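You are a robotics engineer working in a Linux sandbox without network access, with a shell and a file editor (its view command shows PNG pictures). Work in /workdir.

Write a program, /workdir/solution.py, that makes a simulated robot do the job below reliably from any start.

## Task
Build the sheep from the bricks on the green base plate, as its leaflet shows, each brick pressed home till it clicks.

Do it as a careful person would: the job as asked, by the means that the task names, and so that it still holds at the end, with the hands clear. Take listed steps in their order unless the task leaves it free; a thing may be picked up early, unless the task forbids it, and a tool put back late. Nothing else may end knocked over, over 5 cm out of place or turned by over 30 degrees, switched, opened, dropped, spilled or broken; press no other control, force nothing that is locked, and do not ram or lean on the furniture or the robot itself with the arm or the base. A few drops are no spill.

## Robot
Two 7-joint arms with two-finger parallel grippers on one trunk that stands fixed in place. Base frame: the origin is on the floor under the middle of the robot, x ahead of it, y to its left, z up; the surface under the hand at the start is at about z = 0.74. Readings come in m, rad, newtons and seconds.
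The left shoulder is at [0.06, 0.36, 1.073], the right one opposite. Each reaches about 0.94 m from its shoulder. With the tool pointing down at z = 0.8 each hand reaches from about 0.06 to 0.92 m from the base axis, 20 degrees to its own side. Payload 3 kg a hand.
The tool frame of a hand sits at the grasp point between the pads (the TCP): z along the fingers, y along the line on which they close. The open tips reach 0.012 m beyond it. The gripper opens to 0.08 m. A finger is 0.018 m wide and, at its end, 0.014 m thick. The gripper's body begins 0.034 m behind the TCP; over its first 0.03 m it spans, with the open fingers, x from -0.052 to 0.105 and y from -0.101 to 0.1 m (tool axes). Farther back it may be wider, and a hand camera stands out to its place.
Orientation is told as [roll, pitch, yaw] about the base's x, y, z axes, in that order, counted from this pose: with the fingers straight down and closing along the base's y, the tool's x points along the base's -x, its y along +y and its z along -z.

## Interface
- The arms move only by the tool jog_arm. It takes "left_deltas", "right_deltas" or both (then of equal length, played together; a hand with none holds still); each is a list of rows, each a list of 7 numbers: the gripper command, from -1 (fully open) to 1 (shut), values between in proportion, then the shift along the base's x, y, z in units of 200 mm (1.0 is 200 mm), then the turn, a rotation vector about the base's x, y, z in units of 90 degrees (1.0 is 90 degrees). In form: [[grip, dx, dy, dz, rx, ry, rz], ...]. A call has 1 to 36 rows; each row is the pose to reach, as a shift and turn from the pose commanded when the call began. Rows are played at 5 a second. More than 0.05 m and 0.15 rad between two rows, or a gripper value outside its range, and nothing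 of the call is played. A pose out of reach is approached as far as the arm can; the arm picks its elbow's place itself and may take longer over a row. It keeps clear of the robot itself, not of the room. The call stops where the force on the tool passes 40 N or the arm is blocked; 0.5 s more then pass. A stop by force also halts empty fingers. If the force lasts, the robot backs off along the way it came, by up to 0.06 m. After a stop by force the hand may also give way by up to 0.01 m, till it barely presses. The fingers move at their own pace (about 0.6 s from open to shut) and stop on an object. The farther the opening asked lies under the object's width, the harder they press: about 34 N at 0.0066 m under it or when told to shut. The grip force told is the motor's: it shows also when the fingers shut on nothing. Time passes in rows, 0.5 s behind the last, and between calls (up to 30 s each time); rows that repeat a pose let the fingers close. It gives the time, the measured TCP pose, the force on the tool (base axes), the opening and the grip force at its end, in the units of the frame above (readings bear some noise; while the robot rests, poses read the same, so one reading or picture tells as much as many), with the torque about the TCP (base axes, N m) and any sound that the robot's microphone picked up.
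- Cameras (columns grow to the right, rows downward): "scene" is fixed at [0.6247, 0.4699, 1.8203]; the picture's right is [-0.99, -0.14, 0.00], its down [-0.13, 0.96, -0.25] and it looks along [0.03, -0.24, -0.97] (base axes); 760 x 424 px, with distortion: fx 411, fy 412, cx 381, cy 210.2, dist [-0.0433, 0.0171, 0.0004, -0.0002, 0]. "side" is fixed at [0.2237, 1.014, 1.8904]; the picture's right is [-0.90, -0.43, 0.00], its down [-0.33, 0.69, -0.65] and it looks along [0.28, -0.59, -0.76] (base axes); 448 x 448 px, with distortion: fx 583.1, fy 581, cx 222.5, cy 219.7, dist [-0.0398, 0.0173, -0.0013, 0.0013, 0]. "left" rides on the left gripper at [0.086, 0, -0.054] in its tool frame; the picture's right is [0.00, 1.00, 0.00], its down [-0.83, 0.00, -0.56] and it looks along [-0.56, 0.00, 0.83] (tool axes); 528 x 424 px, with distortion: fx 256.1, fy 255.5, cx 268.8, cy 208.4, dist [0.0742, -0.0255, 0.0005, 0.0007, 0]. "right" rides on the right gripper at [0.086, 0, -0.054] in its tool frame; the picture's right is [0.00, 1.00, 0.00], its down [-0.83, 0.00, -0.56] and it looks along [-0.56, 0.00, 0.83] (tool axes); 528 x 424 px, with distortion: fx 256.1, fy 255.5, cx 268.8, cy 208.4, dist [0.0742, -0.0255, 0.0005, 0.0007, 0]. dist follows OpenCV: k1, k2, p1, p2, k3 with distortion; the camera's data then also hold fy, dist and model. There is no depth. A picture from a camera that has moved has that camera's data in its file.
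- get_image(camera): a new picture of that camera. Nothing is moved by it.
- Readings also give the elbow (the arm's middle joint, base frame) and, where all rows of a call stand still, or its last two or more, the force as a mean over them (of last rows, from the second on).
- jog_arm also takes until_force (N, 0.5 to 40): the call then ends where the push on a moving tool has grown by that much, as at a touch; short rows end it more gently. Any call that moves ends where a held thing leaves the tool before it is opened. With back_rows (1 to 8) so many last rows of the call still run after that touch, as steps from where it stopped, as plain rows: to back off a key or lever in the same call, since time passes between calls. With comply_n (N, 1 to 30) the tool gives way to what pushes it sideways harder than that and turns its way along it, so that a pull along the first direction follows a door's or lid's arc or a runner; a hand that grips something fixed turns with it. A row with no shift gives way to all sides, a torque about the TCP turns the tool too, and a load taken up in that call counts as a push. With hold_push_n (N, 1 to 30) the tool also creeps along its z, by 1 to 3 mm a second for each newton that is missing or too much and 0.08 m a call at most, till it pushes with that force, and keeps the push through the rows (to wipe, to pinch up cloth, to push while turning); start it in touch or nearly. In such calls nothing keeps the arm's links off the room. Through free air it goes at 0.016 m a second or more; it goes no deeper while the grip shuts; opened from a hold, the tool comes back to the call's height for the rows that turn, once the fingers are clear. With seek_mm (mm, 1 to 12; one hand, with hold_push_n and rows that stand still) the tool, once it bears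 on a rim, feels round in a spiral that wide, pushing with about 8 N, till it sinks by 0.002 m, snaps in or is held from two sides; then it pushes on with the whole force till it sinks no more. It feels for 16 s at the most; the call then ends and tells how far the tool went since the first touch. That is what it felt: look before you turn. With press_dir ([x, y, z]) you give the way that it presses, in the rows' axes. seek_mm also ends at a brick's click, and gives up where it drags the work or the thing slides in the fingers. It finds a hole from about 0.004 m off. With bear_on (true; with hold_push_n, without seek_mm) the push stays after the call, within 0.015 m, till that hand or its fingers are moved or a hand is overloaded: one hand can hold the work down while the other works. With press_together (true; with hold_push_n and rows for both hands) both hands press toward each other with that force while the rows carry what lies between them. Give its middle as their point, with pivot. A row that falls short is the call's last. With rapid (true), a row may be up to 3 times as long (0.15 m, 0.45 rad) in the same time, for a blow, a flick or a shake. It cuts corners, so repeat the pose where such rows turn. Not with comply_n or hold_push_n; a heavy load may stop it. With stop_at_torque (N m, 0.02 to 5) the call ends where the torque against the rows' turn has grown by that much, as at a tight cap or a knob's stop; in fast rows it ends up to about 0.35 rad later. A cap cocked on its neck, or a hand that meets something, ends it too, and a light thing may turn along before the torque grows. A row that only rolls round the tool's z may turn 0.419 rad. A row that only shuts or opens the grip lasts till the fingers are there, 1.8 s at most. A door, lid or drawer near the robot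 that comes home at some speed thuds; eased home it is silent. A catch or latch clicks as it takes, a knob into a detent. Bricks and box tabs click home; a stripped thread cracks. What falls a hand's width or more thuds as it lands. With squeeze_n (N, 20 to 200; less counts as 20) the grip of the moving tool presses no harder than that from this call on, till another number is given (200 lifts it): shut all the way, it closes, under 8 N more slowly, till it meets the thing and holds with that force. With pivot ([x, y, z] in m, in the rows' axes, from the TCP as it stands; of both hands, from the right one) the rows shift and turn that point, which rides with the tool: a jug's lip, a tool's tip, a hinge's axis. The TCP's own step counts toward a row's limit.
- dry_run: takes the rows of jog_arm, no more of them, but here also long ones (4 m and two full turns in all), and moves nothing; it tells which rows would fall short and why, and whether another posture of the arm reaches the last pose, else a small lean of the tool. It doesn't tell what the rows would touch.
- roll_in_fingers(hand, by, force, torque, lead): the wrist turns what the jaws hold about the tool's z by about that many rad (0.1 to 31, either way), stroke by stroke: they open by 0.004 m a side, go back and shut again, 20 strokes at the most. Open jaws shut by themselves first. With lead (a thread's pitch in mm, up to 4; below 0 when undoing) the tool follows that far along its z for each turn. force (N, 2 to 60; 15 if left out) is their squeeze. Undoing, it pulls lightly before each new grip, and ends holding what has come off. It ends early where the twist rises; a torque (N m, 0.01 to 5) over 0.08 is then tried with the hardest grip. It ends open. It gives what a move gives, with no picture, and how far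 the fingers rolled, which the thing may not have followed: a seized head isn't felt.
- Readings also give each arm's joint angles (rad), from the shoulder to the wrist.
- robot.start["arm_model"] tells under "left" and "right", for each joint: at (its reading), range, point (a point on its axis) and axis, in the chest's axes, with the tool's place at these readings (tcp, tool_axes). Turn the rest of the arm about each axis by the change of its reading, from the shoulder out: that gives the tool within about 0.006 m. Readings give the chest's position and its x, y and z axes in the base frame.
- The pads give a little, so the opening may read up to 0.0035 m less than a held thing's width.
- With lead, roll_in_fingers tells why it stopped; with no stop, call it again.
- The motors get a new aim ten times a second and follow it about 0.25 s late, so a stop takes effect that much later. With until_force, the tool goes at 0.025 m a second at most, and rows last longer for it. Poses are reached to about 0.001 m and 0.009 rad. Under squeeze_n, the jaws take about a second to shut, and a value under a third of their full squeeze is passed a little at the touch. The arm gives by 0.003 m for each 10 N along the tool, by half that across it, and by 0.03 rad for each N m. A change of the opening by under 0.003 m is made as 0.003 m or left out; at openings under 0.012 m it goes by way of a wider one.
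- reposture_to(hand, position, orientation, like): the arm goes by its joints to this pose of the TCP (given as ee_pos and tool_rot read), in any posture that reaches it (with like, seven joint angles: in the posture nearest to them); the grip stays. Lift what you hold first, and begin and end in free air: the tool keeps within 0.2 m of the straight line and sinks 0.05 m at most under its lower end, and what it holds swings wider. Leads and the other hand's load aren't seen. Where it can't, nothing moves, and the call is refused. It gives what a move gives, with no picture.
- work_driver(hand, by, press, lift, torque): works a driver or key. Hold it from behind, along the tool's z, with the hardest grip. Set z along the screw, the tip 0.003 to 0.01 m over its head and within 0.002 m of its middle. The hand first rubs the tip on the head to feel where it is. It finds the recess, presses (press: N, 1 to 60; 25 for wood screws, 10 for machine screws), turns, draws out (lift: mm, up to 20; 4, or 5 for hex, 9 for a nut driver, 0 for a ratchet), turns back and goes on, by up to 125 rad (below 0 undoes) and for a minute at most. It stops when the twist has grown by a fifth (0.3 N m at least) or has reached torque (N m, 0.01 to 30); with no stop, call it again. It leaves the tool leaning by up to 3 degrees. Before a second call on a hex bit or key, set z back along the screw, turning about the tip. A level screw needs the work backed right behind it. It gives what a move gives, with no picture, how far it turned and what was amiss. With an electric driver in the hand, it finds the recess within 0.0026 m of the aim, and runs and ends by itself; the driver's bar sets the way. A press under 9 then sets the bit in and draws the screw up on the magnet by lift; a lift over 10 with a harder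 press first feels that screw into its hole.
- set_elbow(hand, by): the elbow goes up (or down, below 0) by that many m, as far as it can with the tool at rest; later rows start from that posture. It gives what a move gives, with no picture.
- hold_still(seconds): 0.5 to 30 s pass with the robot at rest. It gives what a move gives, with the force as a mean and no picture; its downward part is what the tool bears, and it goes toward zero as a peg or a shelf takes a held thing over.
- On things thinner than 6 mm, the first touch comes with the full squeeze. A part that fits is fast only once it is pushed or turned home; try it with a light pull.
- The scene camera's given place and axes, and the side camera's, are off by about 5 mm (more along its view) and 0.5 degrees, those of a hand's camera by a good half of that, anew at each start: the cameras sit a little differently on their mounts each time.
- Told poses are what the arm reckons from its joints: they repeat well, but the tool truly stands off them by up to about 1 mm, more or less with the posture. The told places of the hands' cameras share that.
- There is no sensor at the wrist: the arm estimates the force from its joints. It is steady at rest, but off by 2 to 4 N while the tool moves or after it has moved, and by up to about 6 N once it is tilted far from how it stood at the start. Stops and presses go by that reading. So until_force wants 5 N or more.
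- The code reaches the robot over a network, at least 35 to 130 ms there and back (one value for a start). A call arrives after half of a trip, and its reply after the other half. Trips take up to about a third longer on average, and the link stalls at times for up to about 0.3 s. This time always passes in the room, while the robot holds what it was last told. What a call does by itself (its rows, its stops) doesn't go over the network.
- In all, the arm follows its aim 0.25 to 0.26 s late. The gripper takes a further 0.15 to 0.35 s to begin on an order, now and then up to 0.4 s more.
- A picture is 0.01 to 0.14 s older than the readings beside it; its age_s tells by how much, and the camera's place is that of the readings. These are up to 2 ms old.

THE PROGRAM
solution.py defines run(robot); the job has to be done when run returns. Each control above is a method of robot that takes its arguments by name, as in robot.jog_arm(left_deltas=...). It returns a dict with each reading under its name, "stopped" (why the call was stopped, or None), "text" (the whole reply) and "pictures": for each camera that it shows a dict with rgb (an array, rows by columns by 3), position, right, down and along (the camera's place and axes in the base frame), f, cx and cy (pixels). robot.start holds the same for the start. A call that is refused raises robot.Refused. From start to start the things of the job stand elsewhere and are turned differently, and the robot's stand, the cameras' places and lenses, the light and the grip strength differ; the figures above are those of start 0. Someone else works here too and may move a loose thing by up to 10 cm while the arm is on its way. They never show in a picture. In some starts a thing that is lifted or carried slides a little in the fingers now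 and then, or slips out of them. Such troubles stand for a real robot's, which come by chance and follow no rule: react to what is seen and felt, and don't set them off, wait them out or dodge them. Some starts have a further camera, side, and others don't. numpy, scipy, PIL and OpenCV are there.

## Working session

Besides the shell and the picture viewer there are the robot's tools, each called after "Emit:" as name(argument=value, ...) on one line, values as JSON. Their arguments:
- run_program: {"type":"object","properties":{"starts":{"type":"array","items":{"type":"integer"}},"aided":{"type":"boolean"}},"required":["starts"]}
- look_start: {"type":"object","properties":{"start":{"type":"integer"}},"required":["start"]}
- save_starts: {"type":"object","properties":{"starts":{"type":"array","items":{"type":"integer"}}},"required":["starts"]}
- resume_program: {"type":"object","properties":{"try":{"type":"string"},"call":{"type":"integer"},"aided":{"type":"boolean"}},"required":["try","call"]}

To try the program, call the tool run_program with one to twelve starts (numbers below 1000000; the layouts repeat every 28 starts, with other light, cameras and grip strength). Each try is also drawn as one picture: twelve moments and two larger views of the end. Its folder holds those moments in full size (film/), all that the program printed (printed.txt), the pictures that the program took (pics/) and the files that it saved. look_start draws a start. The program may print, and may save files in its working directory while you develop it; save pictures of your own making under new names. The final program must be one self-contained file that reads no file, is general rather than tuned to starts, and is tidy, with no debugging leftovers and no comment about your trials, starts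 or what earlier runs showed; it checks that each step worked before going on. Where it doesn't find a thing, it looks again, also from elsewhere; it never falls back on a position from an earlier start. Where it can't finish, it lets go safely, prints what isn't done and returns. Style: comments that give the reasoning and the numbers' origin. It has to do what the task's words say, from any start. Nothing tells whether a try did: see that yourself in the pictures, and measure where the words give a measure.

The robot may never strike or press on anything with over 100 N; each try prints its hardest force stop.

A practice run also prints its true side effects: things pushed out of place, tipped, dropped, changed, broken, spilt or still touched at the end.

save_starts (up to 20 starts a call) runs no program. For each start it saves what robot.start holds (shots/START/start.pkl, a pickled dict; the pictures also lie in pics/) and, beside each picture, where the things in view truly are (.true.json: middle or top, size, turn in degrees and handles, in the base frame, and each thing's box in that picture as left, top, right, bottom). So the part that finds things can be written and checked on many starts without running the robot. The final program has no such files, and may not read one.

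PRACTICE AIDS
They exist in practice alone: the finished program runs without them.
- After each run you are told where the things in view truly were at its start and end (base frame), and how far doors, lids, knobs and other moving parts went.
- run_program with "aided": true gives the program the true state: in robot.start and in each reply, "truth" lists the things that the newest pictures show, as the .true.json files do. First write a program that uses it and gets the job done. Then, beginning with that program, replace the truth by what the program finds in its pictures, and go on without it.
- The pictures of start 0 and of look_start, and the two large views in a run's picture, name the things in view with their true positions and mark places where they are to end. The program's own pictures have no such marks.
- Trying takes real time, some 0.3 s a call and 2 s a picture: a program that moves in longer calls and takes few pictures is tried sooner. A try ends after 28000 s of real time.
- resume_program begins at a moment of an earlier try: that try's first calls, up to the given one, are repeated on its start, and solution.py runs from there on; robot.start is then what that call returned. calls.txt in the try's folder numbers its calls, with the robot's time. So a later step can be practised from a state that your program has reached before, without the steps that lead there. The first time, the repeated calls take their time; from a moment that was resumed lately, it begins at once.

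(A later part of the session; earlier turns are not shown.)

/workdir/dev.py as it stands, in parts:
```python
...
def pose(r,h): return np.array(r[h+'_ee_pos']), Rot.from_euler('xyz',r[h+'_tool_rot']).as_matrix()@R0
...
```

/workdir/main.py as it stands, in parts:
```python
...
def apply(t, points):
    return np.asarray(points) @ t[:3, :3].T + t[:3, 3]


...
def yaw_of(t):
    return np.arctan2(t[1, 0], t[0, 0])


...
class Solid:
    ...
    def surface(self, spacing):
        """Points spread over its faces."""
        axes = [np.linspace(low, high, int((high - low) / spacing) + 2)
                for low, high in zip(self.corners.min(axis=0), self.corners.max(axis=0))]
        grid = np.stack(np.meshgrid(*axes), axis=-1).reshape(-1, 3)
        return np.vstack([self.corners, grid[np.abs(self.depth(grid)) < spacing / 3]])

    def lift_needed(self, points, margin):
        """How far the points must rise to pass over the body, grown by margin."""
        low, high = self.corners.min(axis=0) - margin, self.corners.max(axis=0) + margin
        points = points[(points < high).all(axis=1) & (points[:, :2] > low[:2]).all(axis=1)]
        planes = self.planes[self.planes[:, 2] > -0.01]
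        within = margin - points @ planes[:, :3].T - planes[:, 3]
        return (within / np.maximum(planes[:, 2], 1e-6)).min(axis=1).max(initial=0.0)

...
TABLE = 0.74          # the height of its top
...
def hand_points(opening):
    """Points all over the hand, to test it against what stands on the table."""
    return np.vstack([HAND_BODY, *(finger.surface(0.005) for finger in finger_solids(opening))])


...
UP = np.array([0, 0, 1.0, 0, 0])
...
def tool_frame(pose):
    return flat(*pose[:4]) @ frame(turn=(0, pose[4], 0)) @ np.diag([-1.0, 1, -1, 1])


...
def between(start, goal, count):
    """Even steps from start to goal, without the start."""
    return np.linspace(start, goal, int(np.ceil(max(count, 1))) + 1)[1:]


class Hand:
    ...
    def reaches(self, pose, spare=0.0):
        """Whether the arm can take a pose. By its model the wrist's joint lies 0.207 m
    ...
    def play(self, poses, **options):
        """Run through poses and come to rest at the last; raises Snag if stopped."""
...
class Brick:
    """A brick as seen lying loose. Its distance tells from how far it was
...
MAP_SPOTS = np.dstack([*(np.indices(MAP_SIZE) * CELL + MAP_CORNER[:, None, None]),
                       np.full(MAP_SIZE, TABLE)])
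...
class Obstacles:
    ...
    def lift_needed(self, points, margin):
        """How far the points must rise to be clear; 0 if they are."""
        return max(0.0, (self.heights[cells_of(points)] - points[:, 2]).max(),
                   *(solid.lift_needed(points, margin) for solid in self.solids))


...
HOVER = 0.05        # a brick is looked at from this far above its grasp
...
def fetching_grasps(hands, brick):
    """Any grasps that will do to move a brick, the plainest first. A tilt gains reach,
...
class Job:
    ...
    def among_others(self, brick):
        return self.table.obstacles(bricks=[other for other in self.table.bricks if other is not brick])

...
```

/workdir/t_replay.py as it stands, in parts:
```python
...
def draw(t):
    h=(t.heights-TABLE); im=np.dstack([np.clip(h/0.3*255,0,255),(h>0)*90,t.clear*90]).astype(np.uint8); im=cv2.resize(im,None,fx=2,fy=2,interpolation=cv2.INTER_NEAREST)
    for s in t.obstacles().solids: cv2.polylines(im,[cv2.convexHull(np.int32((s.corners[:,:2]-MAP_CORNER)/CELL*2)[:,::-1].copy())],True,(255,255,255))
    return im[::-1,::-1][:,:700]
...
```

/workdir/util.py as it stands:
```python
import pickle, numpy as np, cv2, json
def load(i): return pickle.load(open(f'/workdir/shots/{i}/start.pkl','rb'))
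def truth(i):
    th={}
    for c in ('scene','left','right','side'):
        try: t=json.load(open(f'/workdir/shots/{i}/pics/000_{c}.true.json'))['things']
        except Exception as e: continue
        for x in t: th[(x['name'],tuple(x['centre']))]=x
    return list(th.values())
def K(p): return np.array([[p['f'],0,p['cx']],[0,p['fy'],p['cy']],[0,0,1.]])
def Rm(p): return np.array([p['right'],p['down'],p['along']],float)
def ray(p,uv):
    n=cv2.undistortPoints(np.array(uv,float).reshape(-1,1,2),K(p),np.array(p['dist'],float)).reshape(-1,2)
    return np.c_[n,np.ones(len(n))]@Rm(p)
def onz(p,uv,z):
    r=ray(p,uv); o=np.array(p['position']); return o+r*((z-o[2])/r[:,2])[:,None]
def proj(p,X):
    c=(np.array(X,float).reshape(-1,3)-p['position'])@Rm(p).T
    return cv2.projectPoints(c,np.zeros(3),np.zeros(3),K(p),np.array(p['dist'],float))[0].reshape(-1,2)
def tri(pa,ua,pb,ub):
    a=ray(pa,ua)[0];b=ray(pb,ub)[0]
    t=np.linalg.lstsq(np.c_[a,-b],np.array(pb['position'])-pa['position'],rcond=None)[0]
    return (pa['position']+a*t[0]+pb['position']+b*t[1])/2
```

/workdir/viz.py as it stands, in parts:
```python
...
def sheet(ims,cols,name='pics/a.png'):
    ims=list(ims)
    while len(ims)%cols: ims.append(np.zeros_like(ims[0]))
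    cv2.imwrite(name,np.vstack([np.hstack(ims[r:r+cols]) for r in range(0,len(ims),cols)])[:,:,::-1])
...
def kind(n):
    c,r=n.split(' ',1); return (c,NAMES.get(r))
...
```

```bash
cd /workdir && for s in 0 6; do echo "-- $s"; python3 - <<EOF
import re
ev=[]
for l in open('runs/020_start$s/log.txt'):
    m=re.match(r'\[(\d+) v\d+\] (shut|over [^ ]*|laid) off \[(.*?)\]',l)
    if m: ev.append((int(m[1]),m[2][:4]+' '+' '.join(m[3].split()[:3])))
    m=re.match(r'\[(\d+) v\d+\] reply stopped',l)
    if m: ev.append((int(m[1]),'STOP'))
for l in open('runs/020_start$s/joints.txt'):
    p=l.split()
    if p[1]=='set' and p[2]=='l': ev.append((int(p[0]),'ELBOW'))
print('; '.join(f'{e}' for n,e in sorted(ev)))
EOF
done; grep -B1 -A1 " set " runs/020_start0/joints.txt | head -24 | cut -c1-90
```

```text
-- 0
ELBOW; ELBOW; shut 0. -0.3 -0.3; over 0.3 0.3 0.3; ELBOW; shut 0.2 0.3 0.4; over 0.4 0.1 0.2; shut 0. 0.4 -0.2; laid 0.2 0. -0.1; ELBOW; ELBOW; shut -0.1 -0.6 -0.3; over 0.2 -0.2 0.1; shut 0.1 -0.6 -0.1; over -0.4 -0.1 0.3; shut -0.2 -0.1 -0.1; over -0.2 -0. 0.1; shut -0.3 -0.4 -0.3; over -1. 0. 0.; shut -0.6 0.2 0.; laid -0.5 -0.2 -0.1; ELBOW; shut -0.2 -0.3 -0.2; over -0.4 -0.4 0.; shut -0.6 0. -0.1; over -1. -0.2 0.4; shut -0.4 0.2 0.2; over -0.5 -0.1 -0.3; shut -0.3 -0.1 0.; over -0.8 -0.1 0.3; shut -0.5 -0.6 0.; over -0.6 -0.2 -0.1; shut -1. -0.4 0.2; over -1.5 -0. 0.3; shut -0.9 -0.4 -0.1; over -0.7 -0. -0.4; over -0.1 -0.2 0.3; ELBOW; ELBOW; shut -0.7 -0.4 -0.3; ELBOW; over -0.5 -0.3 0.1; shut -0.8 -0.4 0.3; ELBOW; ELBOW; over -0.7 -0.6 -0.1
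-- 6
ELBOW; ELBOW; ELBOW; shut -0.4 -0.3 0.; laid 0. -0.3 0.1; shut -0.1 -0.1 -0.1; over 0.2 -0.7 0.5; shut -0.4 -0.9 -0.2; laid -0.6 -0.4 0.1; shut -0.5 -0.5 0.3; over 0. -0.6 0.3; shut -0.9 -0.7 -0.1; over -0.4 -0.5 -0.1; shut -0.4 -0.4 -0.3; ELBOW; over -0.4 -0.4 -0.2; shut -0.6 -0.6 0.; over -0.2 -0.1 0.1; shut -0.8 -0.9 0.; laid -0.8 -0.8 0.1; ELBOW; shut -0.9 -0.8 -0.2; ELBOW; over -0.4 -1. 0.1; over -0.2 -0.6 0.3; over -0.1 -0.7 0.2; shut -0.9 -1.3 -0.3; over -0.8 -0.4 0.3; over -0.9 -0.3 0.2; over -0.2 -0.8 -0.; ELBOW; shut -0.5 -0.4 0.2; over -0.8 -0.2 0.1; shut -0.2 -0.9 0.3; over -0.4 -0.9 0.1; over -0.2 -0.4 0.3; over -1. -0.9 -0.2; over -0.6 -0.4 0.1; over -0.4 -0.8 -0.2; ELBOW; shut -0.4 -0.6 -0.3; over -0.7 -0.6 -0.; shut -0.7 -0.7 -0.3; ELBOW; over -0.4 -0.9 -0.6; over -0.4 -1.1 -0.5; over -0.7 -0.4 0.; shut -0.1 -1.1 0.2; over -0.2 -0.4 0.; ELBOW; ELBOW; shut 0. -1.2 0.3; over -0. -0.9 0.1; shut -0.2 -1. 0.9; laid -0.1 -0.4 0.; shut -0.4 -0.5 0.4; over -0.4 -0.4 -0.1; shut -0.6 -0.1 -0.2; over -0.1 -0.8 -0.2
9 jog r [0.4181, -0.5788, 1.0498] [-0.004, -0.001, 0.234] [-0.049, -0.41, -0.476, 2.51, -0
10 set r [0.418, -0.5785, 1.0499] [-0.002, -0.001, 0.234] [-0.396, -0.368, -0.145, 2.513, 
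11 jog l [0.5801, 0.6601, 1.0494] [-0.005, 0.601, 0.0] [-0.255, 0.571, -0.248, 1.307, -0.1
--
40 jog l [0.6012, -0.0007, 0.8712] [0.0, 0.436, -2.129] [0.326, 0.644, 0.415, 1.731, -0.81
41 set l [0.6005, -0.0009, 0.8715] [0.0, 0.436, -2.129] [0.442, 0.618, 0.278, 1.742, -0.72
42 jog l [0.6902, -0.0608, 0.871] [-0.002, 0.436, -2.129] [0.529, 0.972, 0.253, 1.119, -0.
--
46 jog l [0.6731, 0.2779, 0.8713] [0.002, -0.004, -2.414] [-0.321, 0.532, 0.476, 1.946, -0
47 set l [0.6734, 0.2772, 0.8715] [0.002, -0.004, -2.414] [-0.124, 0.494, 0.267, 1.953, -0
48 jog l [0.6775, 0.3129, 0.8712] [0.001, -0.004, -2.422] [-0.175, 0.494, 0.262, 1.951, -0
--
76 jog l [0.4663, -0.0105, 0.8082] [0.002, 0.003, 3.119] [0.272, 0.511, 0.436, 2.196, -0.4
77 set l [0.4666, -0.0101, 0.8082] [0.004, 0.001, 3.119] [0.476, 0.475, 0.243, 2.208, -0.2
79 jog l [0.467, -0.0101, 0.794] [0.002, 0.001, 3.119] [0.485, 0.51, 0.23, 2.199, -0.257, 
--
119 jog l [0.5392, 0.0455, 1.0495] [-0.003, 0.002, -1.15] [0.07, 0.112, 0.525, 2.004, -0.0
120 set l [0.5395, 0.0451, 1.05] [-0.002, 0.0, -1.15] [0.07, 0.112, 0.525, 2.002, -0.063, 
121 jog l [0.7002, -0.0604, 1.049] [-0.003, 0.002, -1.15] [0.361, 0.852, 0.429, 0.894, -0.
122 set l [0.7001, -0.0599, 1.0499] [-0.002, 0.0, -1.15] [0.511, 0.815, 0.131, 0.904, -0.0
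123 jog l [0.6999, -0.0601, 0.803] [-0.002, 0.0, -1.15] [0.504, 1.051, 0.12, 1.127, -0.126
--
236 jog l [0.8, 0.5396, 0.8086] [0.0, 0.006, 1.113] [0.019, 1.066, -0.405, 1.152, 0.426, 1
237 set l [0.7996, 0.54, 0.8084] [0.0, 0.004, 1.113] [-0.058, 1.04, -0.279, 1.161, 0.293, 
```

```bash
cd /workdir && awk '/===== 5/,/===== 6/' runs/020_start6/log.txt | grep -E "held|sight|over|touch|press|eased|reply|tamp|confirm" | tail -24 | cut -c1-170 | sed 's/off \[[^]]*\] //'; echo; awk '/===== 8/,/===== 9/' runs/020_start6/log.txt | grep -E "held|sight|caught" | cut -c1-170;  echo; awk '/===== 8/,/===== 9/' runs/020_start1/log.txt | grep -E "held|sight|caught|eased" | cut -c1-170; grep -h " held " runs/020*/log.txt | awk '{s=$4; d=$6; w=$9; if (d>s+0.03 || w>s+0.03 || s<0.35) print}' | cut -c1-120
```

```text
[265 v51] press to home [ 0.08 -1.15  4.3  -4.56  8.  ] F [ 0.3  1.1 19.7] o 0.031 []
[266 v51] press to home [ 0.08 -1.15  4.3  -4.57  8.  ] F [-1.5  1.2 23.9] o 0.031 []
[267 v51] eased to home [-0.92 -1.75  4.3  -4.57  8.  ] F [-0.1 -1.  -0.5] o 0.031 []
[274 v54] held 0.55 slid 0.56 0.1 swivel 0.55 1.40 0.00 -1.40 | -0 -90 -0
[274 v54] sight -0.82 -0.60 8.40 | 2 1 -5 TRUE [-1. -1.  8.] tilt 0
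[275 v54] over -0.8,0.0 to home [ 0.66 -0.31  6.7  -4.6  -1.  ] F [-0.7  0.  -1.1] o 0.031 []
[276 v54] touch to home [ 0.14 -0.97  4.4  -4.6  -1.  ] F [-1.9  1.1  3.5] o 0.031 []
[277 v54] press to home [ 0.14 -0.97  4.4  -4.59  2.  ] F [-1.1  0.5  8.9] o 0.031 []
[278 v54] press to home [ 0.04 -0.97  4.3  -4.59  4.  ] F [ 0.1 -0.3 14.1] o 0.031 []
[279 v54] press to home [ 0.04 -1.07  4.3  -4.56  6.  ] F [ 0.2  0.8 19.8] o 0.031 []
[280 v54] press to home [ 0.04 -0.97  4.1  -4.56  6.  ] F [-1.4  0.9 23.9] o 0.031 []
[281 v54] reply None click
[281 v54] eased to home [-0.76 -1.67  4.1  -4.61  8.  ] F [ 0.4  0.1 -2.3] o 0.031 ['click']
[288 v54] touch to home [-0.42 -0.88  1.7  -4.61  2.  ] F [ 0.7  2.2 -0.9] o 0.0 []
[289 v54] press to home [-1.32 -0.08  0.4  -4.61  4.  ] F [0.4 2.  2.9] o 0.0 []
[290 v54] press to home [-1.32 -0.08  0.3  -4.62  5.  ] F [0.7 0.8 7. ] o 0.0 []
[291 v54] press to home [-1.32 -0.08  0.2  -4.62  7.  ] F [-2.   0.8 13.6] o 0.0 []
[292 v54] press to home [-1.42 -0.08  0.2  -4.64 12.  ] F [ 1.7  0.9 18.3] o 0.0 []
[293 v54] press to home [-1.42 -0.08  0.1  -4.68 14.  ] F [-0.8  1.  24.7] o 0.0 []
[294 v54] press to home [-1.42 -0.08  0.1  -4.69 17.  ] F [ 0.5  0.2 30.3] o 0.0 []
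[295 v54] press to home [-1.42  0.02  0.1  -4.69 17.  ] F [-0.3  0.1 32.4] o 0.0 []
[296 v54] eased to home [-2.52 -0.28  0.5  -4.56 14.  ] F [0.3 2.7 0.1] o 0.0 []
[296 v54] tamp True TRUE [-1. -1.  8.] tilt 0
[298 v55] confirm 0.0 TRUE [-0.  1.  0.] tilt 0

[387 v71] held 0.57 slid 0.59 1.0 swivel 0.59 0.00 0.00 -0.70 | -0 30 -0
[387 v71] sight 0.73 0.90 17.50 | -0 -4 -2 TRUE [ 0.  1. 17.] tilt 0
[391 v72] held 0.58 slid 0.58 0.1 swivel 0.63 0.00 0.00 -0.70 | 0 -30 -0
[391 v72] sight 0.56 0.63 9.10 | -0 -4 -1 TRUE [0. 1. 9.] tilt 0
[404 v74] caught -0.03 TRUE [2. 6. 5.] tilt 1
[407 v75] held 0.62 slid 0.62 0.4 swivel 0.62 0.70 0.00 -1.40 | -0 30 -0
[407 v75] sight -0.26 1.11 8.80 | -0 0 1 TRUE [1. 2. 9.] tilt 1
[419 v77] caught -0.0 TRUE [3. 6. 5.] tilt 1
[422 v78] held 0.63 slid 0.63 0.7 swivel 0.64 0.70 0.00 -1.40 | -0 30 0
[422 v78] sight 0.50 0.45 8.50 | -0 1 2 TRUE [1. 0. 9.] tilt 1
[434 v80] caught -0.03 TRUE [1. 5. 5.] tilt 1
[437 v81] held 0.65 slid 0.65 1.0 swivel 0.65 0.00 0.00 -0.70 | 0 0 0
[437 v81] sight -0.28 -0.10 8.70 | -2 -1 0 TRUE [0. 1. 9.] tilt 1
[450 v83] caught 0.02 TRUE [2. 6. 5.] tilt 1
[453 v84] held 0.63 slid 0.63 1.3 swivel 0.63 -0.00 -0.00 -1.40 | 0 0 0
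[453 v84] sight -0.60 0.56 8.90 | -4 1 1 TRUE [ 0.  0. 10.] tilt 1

[262 v51] held 0.4 slid 0.77 -1.7 swivel 0.79 0.00 0.00 2.10 | 0 30 -0
[262 v51] sight -0.14 0.50 15.60 | -0 -2 -1 TRUE [-1.  1. 14.] tilt 0
[266 v52] held 0.7 slid 0.71 0.1 swivel 0.8 -0.00 -0.00 0.70 | 0 30 -0
[266 v52] sight -0.25 0.69 8.70 | -0 -2 -2 TRUE [-1.  1.  7.] tilt 0
[274 v52] eased off [ 0.4  0.2 -0.5 -0.1  2. ] to home [  1.05  -0.1    1.9   -2.48 -11.  ] F [-0.4 -1.1  0.5] o 0.0309 []
[278 v54] caught 0.01 TRUE [0. 4. 5.] tilt 1
[281 v55] held 0.23 slid 0.69 3.1 swivel 0.79 -0.70 0.00 -2.10 | 0 30 -0
[281 v55] sight -1.15 -0.72 11.90 | -2 3 -2 TRUE [-1. -1. 11.] tilt 1
[290 v55] eased off [ 0.4  0.   0.1 -0.   0. ] to home [ 0.71 -0.11  1.7  -2.48 -7.  ] F [ 1.  -1.   1.7] o 0.0309 ['click']
[304 v55] eased off [-0.1 -0.2 -0.1 -0.1  4. ] to home [-0.22 -0.08  0.8  -2.49 -7.  ] F [ 0.4 -1.9  3.2] o 0.0 []
[295 v53] held 0.55 slid 0.59 1.3 swivel 0.54 4.90 0.00 -0.70 | 0 -30 0
[299 v54] held 0.57 slid 0.61 1.3 swivel 0.63 0.70 0.00 -0.70 | -0 60 -0
[323 v58] held 0.52 slid 0.51 0.4 swivel 0.59 7.00 0.00 -0.70 | 0 -30 -0
[391 v70] held 0.4 slid 0.41 -0.2 swivel 0.46 5.60 -0.00 1.40 | 0 -270 0
[406 v73] held 0.4 slid 0.4 0.1 swivel 0.49 5.60 0.00 1.40 | 0 -300 0
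[434 v77] held 0.52 slid 0.53 0.7 swivel 0.61 0.70 0.00 -2.10 | -0 -90 0
[63 v19] held 0.43 slid 0.48 0.7 swivel 0.39 1.40 0.00 -2.10 | -0 -30 -0
[81 v22] held 0.25 slid 0.67 -3.2 swivel 0.55 1.40 0.00 2.10 | 0 -60 -0
[192 v39] held 0.27 slid 0.71 -1.4 swivel 0.74 -1.40 0.00 2.80 | 0 60 0
[196 v40] held 0.68 slid 0.69 -0.2 swivel 0.72 -0.70 -0.00 0.70 | 0 90 0
[242 v48] held 0.37 slid 0.54 1.0 swivel 0.55 0.00 0.00 -1.40 | -0 -30 0
[262 v51] held 0.4 slid 0.77 -1.7 swivel 0.79 0.00 0.00 2.10 | 0 30 -0
[266 v52] held 0.7 slid 0.71 0.1 swivel 0.8 -0.00 -0.00 0.70 | 0 30 -0
[281 v55] held 0.23 slid 0.69 3.1 swivel 0.79 -0.70 0.00 -2.10 | 0 30 -0
[355 v66] held 0.68 slid 0.75 0.7 swivel 0.75 -0.00 0.00 -0.70 | 0 0 0
[401 v74] held 0.6 slid 0.72 0.7 swivel 0.72 0.00 -0.00 -0.70 | 0 0 0
[65 v19] held 0.58 slid 0.66 0.7 swivel 0.56 1.40 0.00 -2.10 | -0 -30 -0
[183 v39] held 0.22 slid 0.67 -3.2 swivel 0.81 -0.70 0.00 4.20 | -0 90 0
[187 v40] held 0.69 slid 0.69 -0.2 swivel 0.79 -0.70 0.00 0.70 | 0 90 -0
[229 v46] reply stopped in row 11 (left hand): the held thing left the tool; the commanded pose is now the measured one 
[187 v40] held 0.6 slid 0.67 0.7 swivel 0.63 0.70 0.00 -0.70 | -0 30 0
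[280 v54] reply stopped in row 3 (left hand): the held thing left the tool; the commanded pose is now the measured one N
[138 v29] reply stopped in row 11 (left hand): the held thing left the tool; the commanded pose is now the measured one 
[66 v20] held 0.48 slid 0.57 0.7 swivel 0.52 0.00 0.00 -0.70 | 0 -60 -0
[114 v29] held 0.67 slid 0.72 1.0 swivel 0.65 -1.40 0.00 0.70 | -0 30 0
[132 v31] held 0.28 slid 0.33 1.0 swivel 0.27 -0.00 0.00 -0.70 | 0 -60 0
[260 v51] held 0.53 slid 0.53 0.1 swivel 0.58 0.70 -0.00 -0.70 | -0 -90 -0
[344 v64] held 0.5 slid 0.55 0.7 swivel 0.55 0.00 -0.00 -0.70 | 0 0 0
[391 v72] held 0.58 slid 0.58 0.1 swivel 0.63 0.00 0.00 -0.70 | 0 -30 -0
[574 v105] held 0.33 slid 0.33 0.1 swivel 0.27 0.70 0.00 -0.70 | -0 60 -0
[617 v111] held 0.51 slid 0.51 1.0 swivel 0.62 2.10 -0.00 -2.80 | -0 -60 0
[75 v21] held 0.47 slid 0.58 0.7 swivel 0.51 1.40 0.00 -2.10 | -0 -30 -0
[98 v25] held 0.64 slid 0.74 0.7 swivel 0.73 -1.40 0.00 0.70 | 0 30 0
[197 v41] held 0.72 slid 0.72 0.7 swivel 0.77 -0.70 0.00 0.00 | 0 60 0
```

```bash
cd /workdir && cat > solution.py <<'EOF'
import numpy as np
def run(robot):
    def jog(d,rows=1,**kw): return robot.jog_arm(left_deltas=[[-1,*(np.array(d)/200),0,0,0]]*rows,**kw)
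    p=lambda r: np.array(r['left_ee_pos'])*1000
    a=p(jog((10,0,-20),2))
    for _ in range(40): r=jog((0.13,0.07,0.33))
    b=p(r); print('plain 5.2 2.8 13.2',(b-a).round(1)); a=b
    for _ in range(20): r=jog((-0.27,0.37,-0.43),2,until_force=12)
    b=p(r); print('until -5.4 7.4 -8.6',(b-a).round(1)); a=b
    for k in range(16):
        jog((0.3,-0.3,0.3)); r=robot.set_elbow(hand='left',by=-0.02*(-1)**k)
    r=jog((0,0,0)); b=p(r); print('elbow 4.8 -4.8 4.8',(b-a).round(1)); a=b
    for k in range(16):
        jog((0.3,-0.3,0.3)); r=robot.jog_arm(right_deltas=[[-1,0.01*(-1)**k,0,0,0,0,0]])
    r=jog((0,0,0)); b=p(r); print('other 4.8 -4.8 4.8',(b-a).round(1)); a=b
    for k in range(16):
        r=robot.jog_arm(left_deltas=[[(-1)**k,0.3/200,-0.3/200,0.3/200,0,0,0]]*3)
    r=jog((0,0,0)); b=p(r); print('grip 4.8 -4.8 4.8',(b-a).round(1)); a=b
EOF
```

```text
(no output)
```

Emit:
run_program(starts=[6])

```text
start 6: the program ran to its end; ended at 143 s after 144 calls; force stops 0; side effects: none; picture: runs/021_start6/film.png
truly, at the start (base frame, m): green base plate middle [0.597, 0.359, 0.745], turned 27.0 degrees; black two-by-two brick middle [0.685, 0.223, 0.752], turned -11.0 degrees; black two-by-two brick middle [0.758, 0.324, 0.752], turned 19.0 degrees; white two-by-six building plate middle [0.679, 0.151, 0.745], turned -165.0 degrees; white two-by-four brick middle [0.497, 0.474, 0.752], turned -10.0 degrees; white two-by-four brick middle [0.567, 0.637, 0.752], turned -57.0 degrees; white two-by-four brick middle [0.377, 0.262, 0.752], turned -103.0 degrees; white two-by-two sloped brick middle [0.79, 0.596, 0.752], turned 44.0 degrees; white two-by-two brick middle [0.575, 0.063, 0.752], turned 95.0 degrees; white two-by-four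 building plate middle [0.676, 0.547, 0.745], turned 104.0 degrees; red two-by-two building plate middle [0.394, 0.174, 0.745], turned -108.0 degrees; black two-by-three brick middle [0.435, 0.349, 0.752], turned -83.0 degrees; black one-by-four building plate middle [0.696, 0.709, 0.745], turned -80.0 degrees; black two-by-two sloped brick middle [0.533, 0.173, 0.752], turned 100.0 degrees; white one-by-two brick middle [0.791, 0.698, 0.752], turned -87.0 degrees; yellow round brick middle [0.704, 0.071, 0.752], turned -71.0 degrees
truly, at the end (base frame, m): green base plate middle [0.597, 0.359, 0.745], turned 27.0 degrees; black two-by-two brick middle [0.685, 0.223, 0.752], turned -11.0 degrees; black two-by-two brick middle [0.758, 0.324, 0.752], turned 19.0 degrees; white two-by-six building plate middle [0.679, 0.151, 0.745], turned -165.0 degrees; white two-by-four brick middle [0.497, 0.474, 0.752], turned -10.0 degrees; white two-by-four brick middle [0.567, 0.637, 0.752], turned -57.0 degrees; white two-by-four brick middle [0.377, 0.262, 0.752], turned -103.0 degrees; white two-by-two sloped brick middle [0.79, 0.596, 0.752], turned 44.0 degrees; white two-by-two brick middle [0.575, 0.063, 0.752], turned 95.0 degrees; white two-by-four building plate middle [0.676, 0.547, 0.745], turned 104.0 degrees; red two-by-two building plate middle [0.394, 0.174, 0.745], turned -108.0 degrees; black two-by-three brick middle [0.435, 0.349, 0.752], turned -83.0 degrees; black one-by-four building plate middle [0.696, 0.709, 0.745], turned -80.0 degrees; black two-by-two sloped brick middle [0.533, 0.173, 0.752], turned 100.0 degrees; white one-by-two brick middle [0.791, 0.698, 0.752], turned -87.0 degrees; yellow round brick middle [0.704, 0.071, 0.752], turned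 -71.0 degrees
plain 5.2 2.8 13.2 [ 4.   3.3 12.2]
until -5.4 7.4 -8.6 [-6.1  8.4 -8.2]
elbow 4.8 -4.8 4.8 [ 4.6 -4.9  4.6]
other 4.8 -4.8 4.8 [ 5.2 -4.8  5.2]
grip 4.8 -4.8 4.8 [ 5.  -4.4  4.1]
```

```bash
cd /workdir
cat > t_map.py <<'EOF'
from main import *
import sys,util
from t_replay import draw
from viz import sheet
class R: pass
def job_of(run,f='table.pkl'):
    i=int(run.split('start')[1]); r=R(); r.start=util.load(i%28); job=Job(r); t=job.table; d=pickle.load(open(f'runs/{run}/{f}','rb'))
    t.clear,t.heights,t.plate=d['clear'],d['heights'],d['plate']; t.bricks=[Brick(k,p,di) for k,p,di,_ in d['bricks']]; t.built=d.get('built',0); t.top=d.get('top',t.clear); t.heading=yaw_of(t.plate)
    return job,d
if __name__=='__main__':
    job,d=job_of(sys.argv[1]); sheet([draw(job.table)],1)
    b=max((b for b in job.table.bricks if b.kind[1]=='2x4 brick'),key=lambda b:b.place[0]); print(b.place,b.distance)
    ob=job.among_others(b)
    for g in fetching_grasps(job.hands,b)[:12]:
        tool=tool_frame(g.pose); hover=g.pose+HOVER*UP; eye=(tool_frame(hover)@g.hand.mount)[:3,3]
        print(g.pose.round(3),g.fits,g.hand.reaches(hover),[round(ob.lift_needed(p,0.0015),3) for p in (apply(tool,hand_points(g.opening)),apply(tool_frame(hover),hand_points(0.08)),apply(tool@g.held,b.shape.hull.surface(0.008))+(0,0,0.001),between(b.place+(0,0,0.025),eye,12))])
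EOF
python t_map.py 020_start25
```

```text
[0.8997 0.5974 0.7516] 0.24170411420013108
[ 0.9    0.597  0.761 -2.34   0.785] True True [np.float64(0.144), np.float64(0.094), 0.0, 0.0]
[ 0.886  0.583  0.761 -2.34   0.611] True True [np.float64(0.124), np.float64(0.074), 0.0, 0.0]
[ 0.9    0.597  0.761 -2.34   0.908] True True [np.float64(0.138), np.float64(0.088), 0.0, 0.0]
[ 0.886  0.583  0.761 -2.34   0.785] True True [np.float64(0.116), np.float64(0.066), 0.0, 0.0]
[ 0.886  0.583  0.761 -2.479  0.436] True True [np.float64(0.116), np.float64(0.066), 0.0, 0.0]
[ 0.886  0.583  0.761 -2.34   0.908] True True [np.float64(0.112), np.float64(0.062), 0.0, 0.0]
[ 0.9    0.597  0.761 -2.479  0.785] True True [np.float64(0.116), np.float64(0.066), 0.0, 0.0]
[ 0.886  0.583  0.761 -2.2    0.611] True True [np.float64(0.143), np.float64(0.093), 0.0, 0.0]
[ 0.886  0.583  0.761 -2.479  0.611] True True [np.float64(0.106), np.float64(0.058), 0.0, 0.0]
[ 0.9    0.597  0.761 -2.2    0.908] True True [np.float64(0.162), np.float64(0.112), 0.0, 0.0]
[ 0.9    0.597  0.761 -2.479  0.908] True True [np.float64(0.117), np.float64(0.067), 0.0, 0.0]
[ 0.886  0.583  0.761 -2.2    0.785] True True [np.float64(0.134), np.float64(0.084), 0.0, 0.0]
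```

View /workdir/pics/a.png

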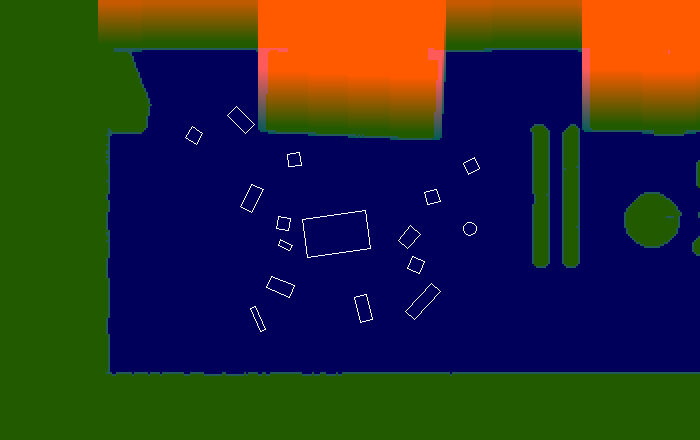

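```bash
cd /workdir && cat > /tmp/a.py <<'EOF'
import sys; sys.path.insert(0,'/workdir')
from t_map import *
job,d=job_of('020_start25')
b=max((b for b in job.table.bricks if b.kind[1]=='2x4 brick'),key=lambda b:b.place[0]); ob=job.among_others(b); rows=[]
for g in fetching_grasps(job.hands,b):
    tool=tool_frame(g.pose); hover=g.pose+HOVER*UP; eye=(tool_frame(hover)@g.hand.mount)[:3,3]
    L=[float(round(ob.lift_needed(p,0.0015),3)) for p in (apply(tool,hand_points(g.opening)),apply(tool_frame(hover),hand_points(0.08)),apply(tool@g.held,b.shape.hull.surface(0.008))+(0,0,0.001),between(b.place+(0,0,0.025),eye,12))]
    rows.append((max(L),str(g.pose.round(3)),g.fits,g.opening,g.hand.reaches(hover),L))
for r in sorted(rows)[:10]: print(r[1:])
H=job.table.heights; print(np.round((H[150:166:2,280:296]-TABLE)*100).astype(int), MAP_SPOTS[150,280])
import json; print([x for x in util.truth(25) if 'leaf' in x['name'] or 'card' in x['name']])
EOF
python /tmp/a.py
```

```text
('[ 0.9    0.597  0.761 -2.776  0.908]', np.True_, np.float64(0.063), True, [0.061, 0.052, 0.0, 0.0])
('[ 0.9    0.597  0.761 -2.776  0.785]', np.True_, np.float64(0.063), True, [0.069, 0.053, 0.0, 0.0])
('[ 0.9    0.597  0.761 -2.776  0.611]', np.True_, np.float64(0.063), True, [0.077, 0.049, 0.0, 0.0])
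('[ 0.886  0.583  0.761 -2.776  0.908]', np.True_, 0.08, True, [0.083, 0.033, 0.0, 0.0])
('[ 0.886  0.583  0.761 -2.776  0.785]', np.True_, 0.08, True, [0.084, 0.034, 0.0, 0.0])
('[ 0.886  0.583  0.761 -2.619  0.785]', np.True_, np.float64(0.067), True, [0.087, 0.047, 0.0, 0.0])
('[ 0.886  0.583  0.761 -2.776  0.611]', np.True_, 0.08, True, [0.087, 0.037, 0.0, 0.0])
('[ 0.886  0.583  0.761 -2.479  0.908]', np.True_, np.float64(0.053), True, [0.089, 0.056, 0.0, 0.0])
('[ 0.886  0.583  0.761 -2.619  0.611]', np.True_, np.float64(0.067), True, [0.089, 0.046, 0.0, 0.0])
('[ 0.886  0.583  0.761 -2.776  0.436]', np.True_, 0.08, True, [0.089, 0.039, 0.0, 0.0])
[[ 0  0  0  0  0  0  0  0  0  0  0  0  0  0  0  0]
 [ 0  0  0  0  0  0  0  0  0  0  0  0  0  0  0  0]
 [ 4  4  4  4  4  4  1  1  1  1  0  0  0  0  0  0]
 [ 4  4  4  4  4  4  4  4  3  3  2  0  0  0  0  0]
 [ 6  6  6  6  6  6  5  5  5  5  4  0  0  0  0  0]
 [ 8  8  8  8  8  8  7  7  7  7  6  0  0  0  0  0]
 [ 9  9  9  9  9  9  8  8  8  8  8  0  0  0  0  0]
 [11 11 11 11 11 11 10 10 10 10  9  0  0  0  0  0]] [0.85 0.5  0.74]
[]
```

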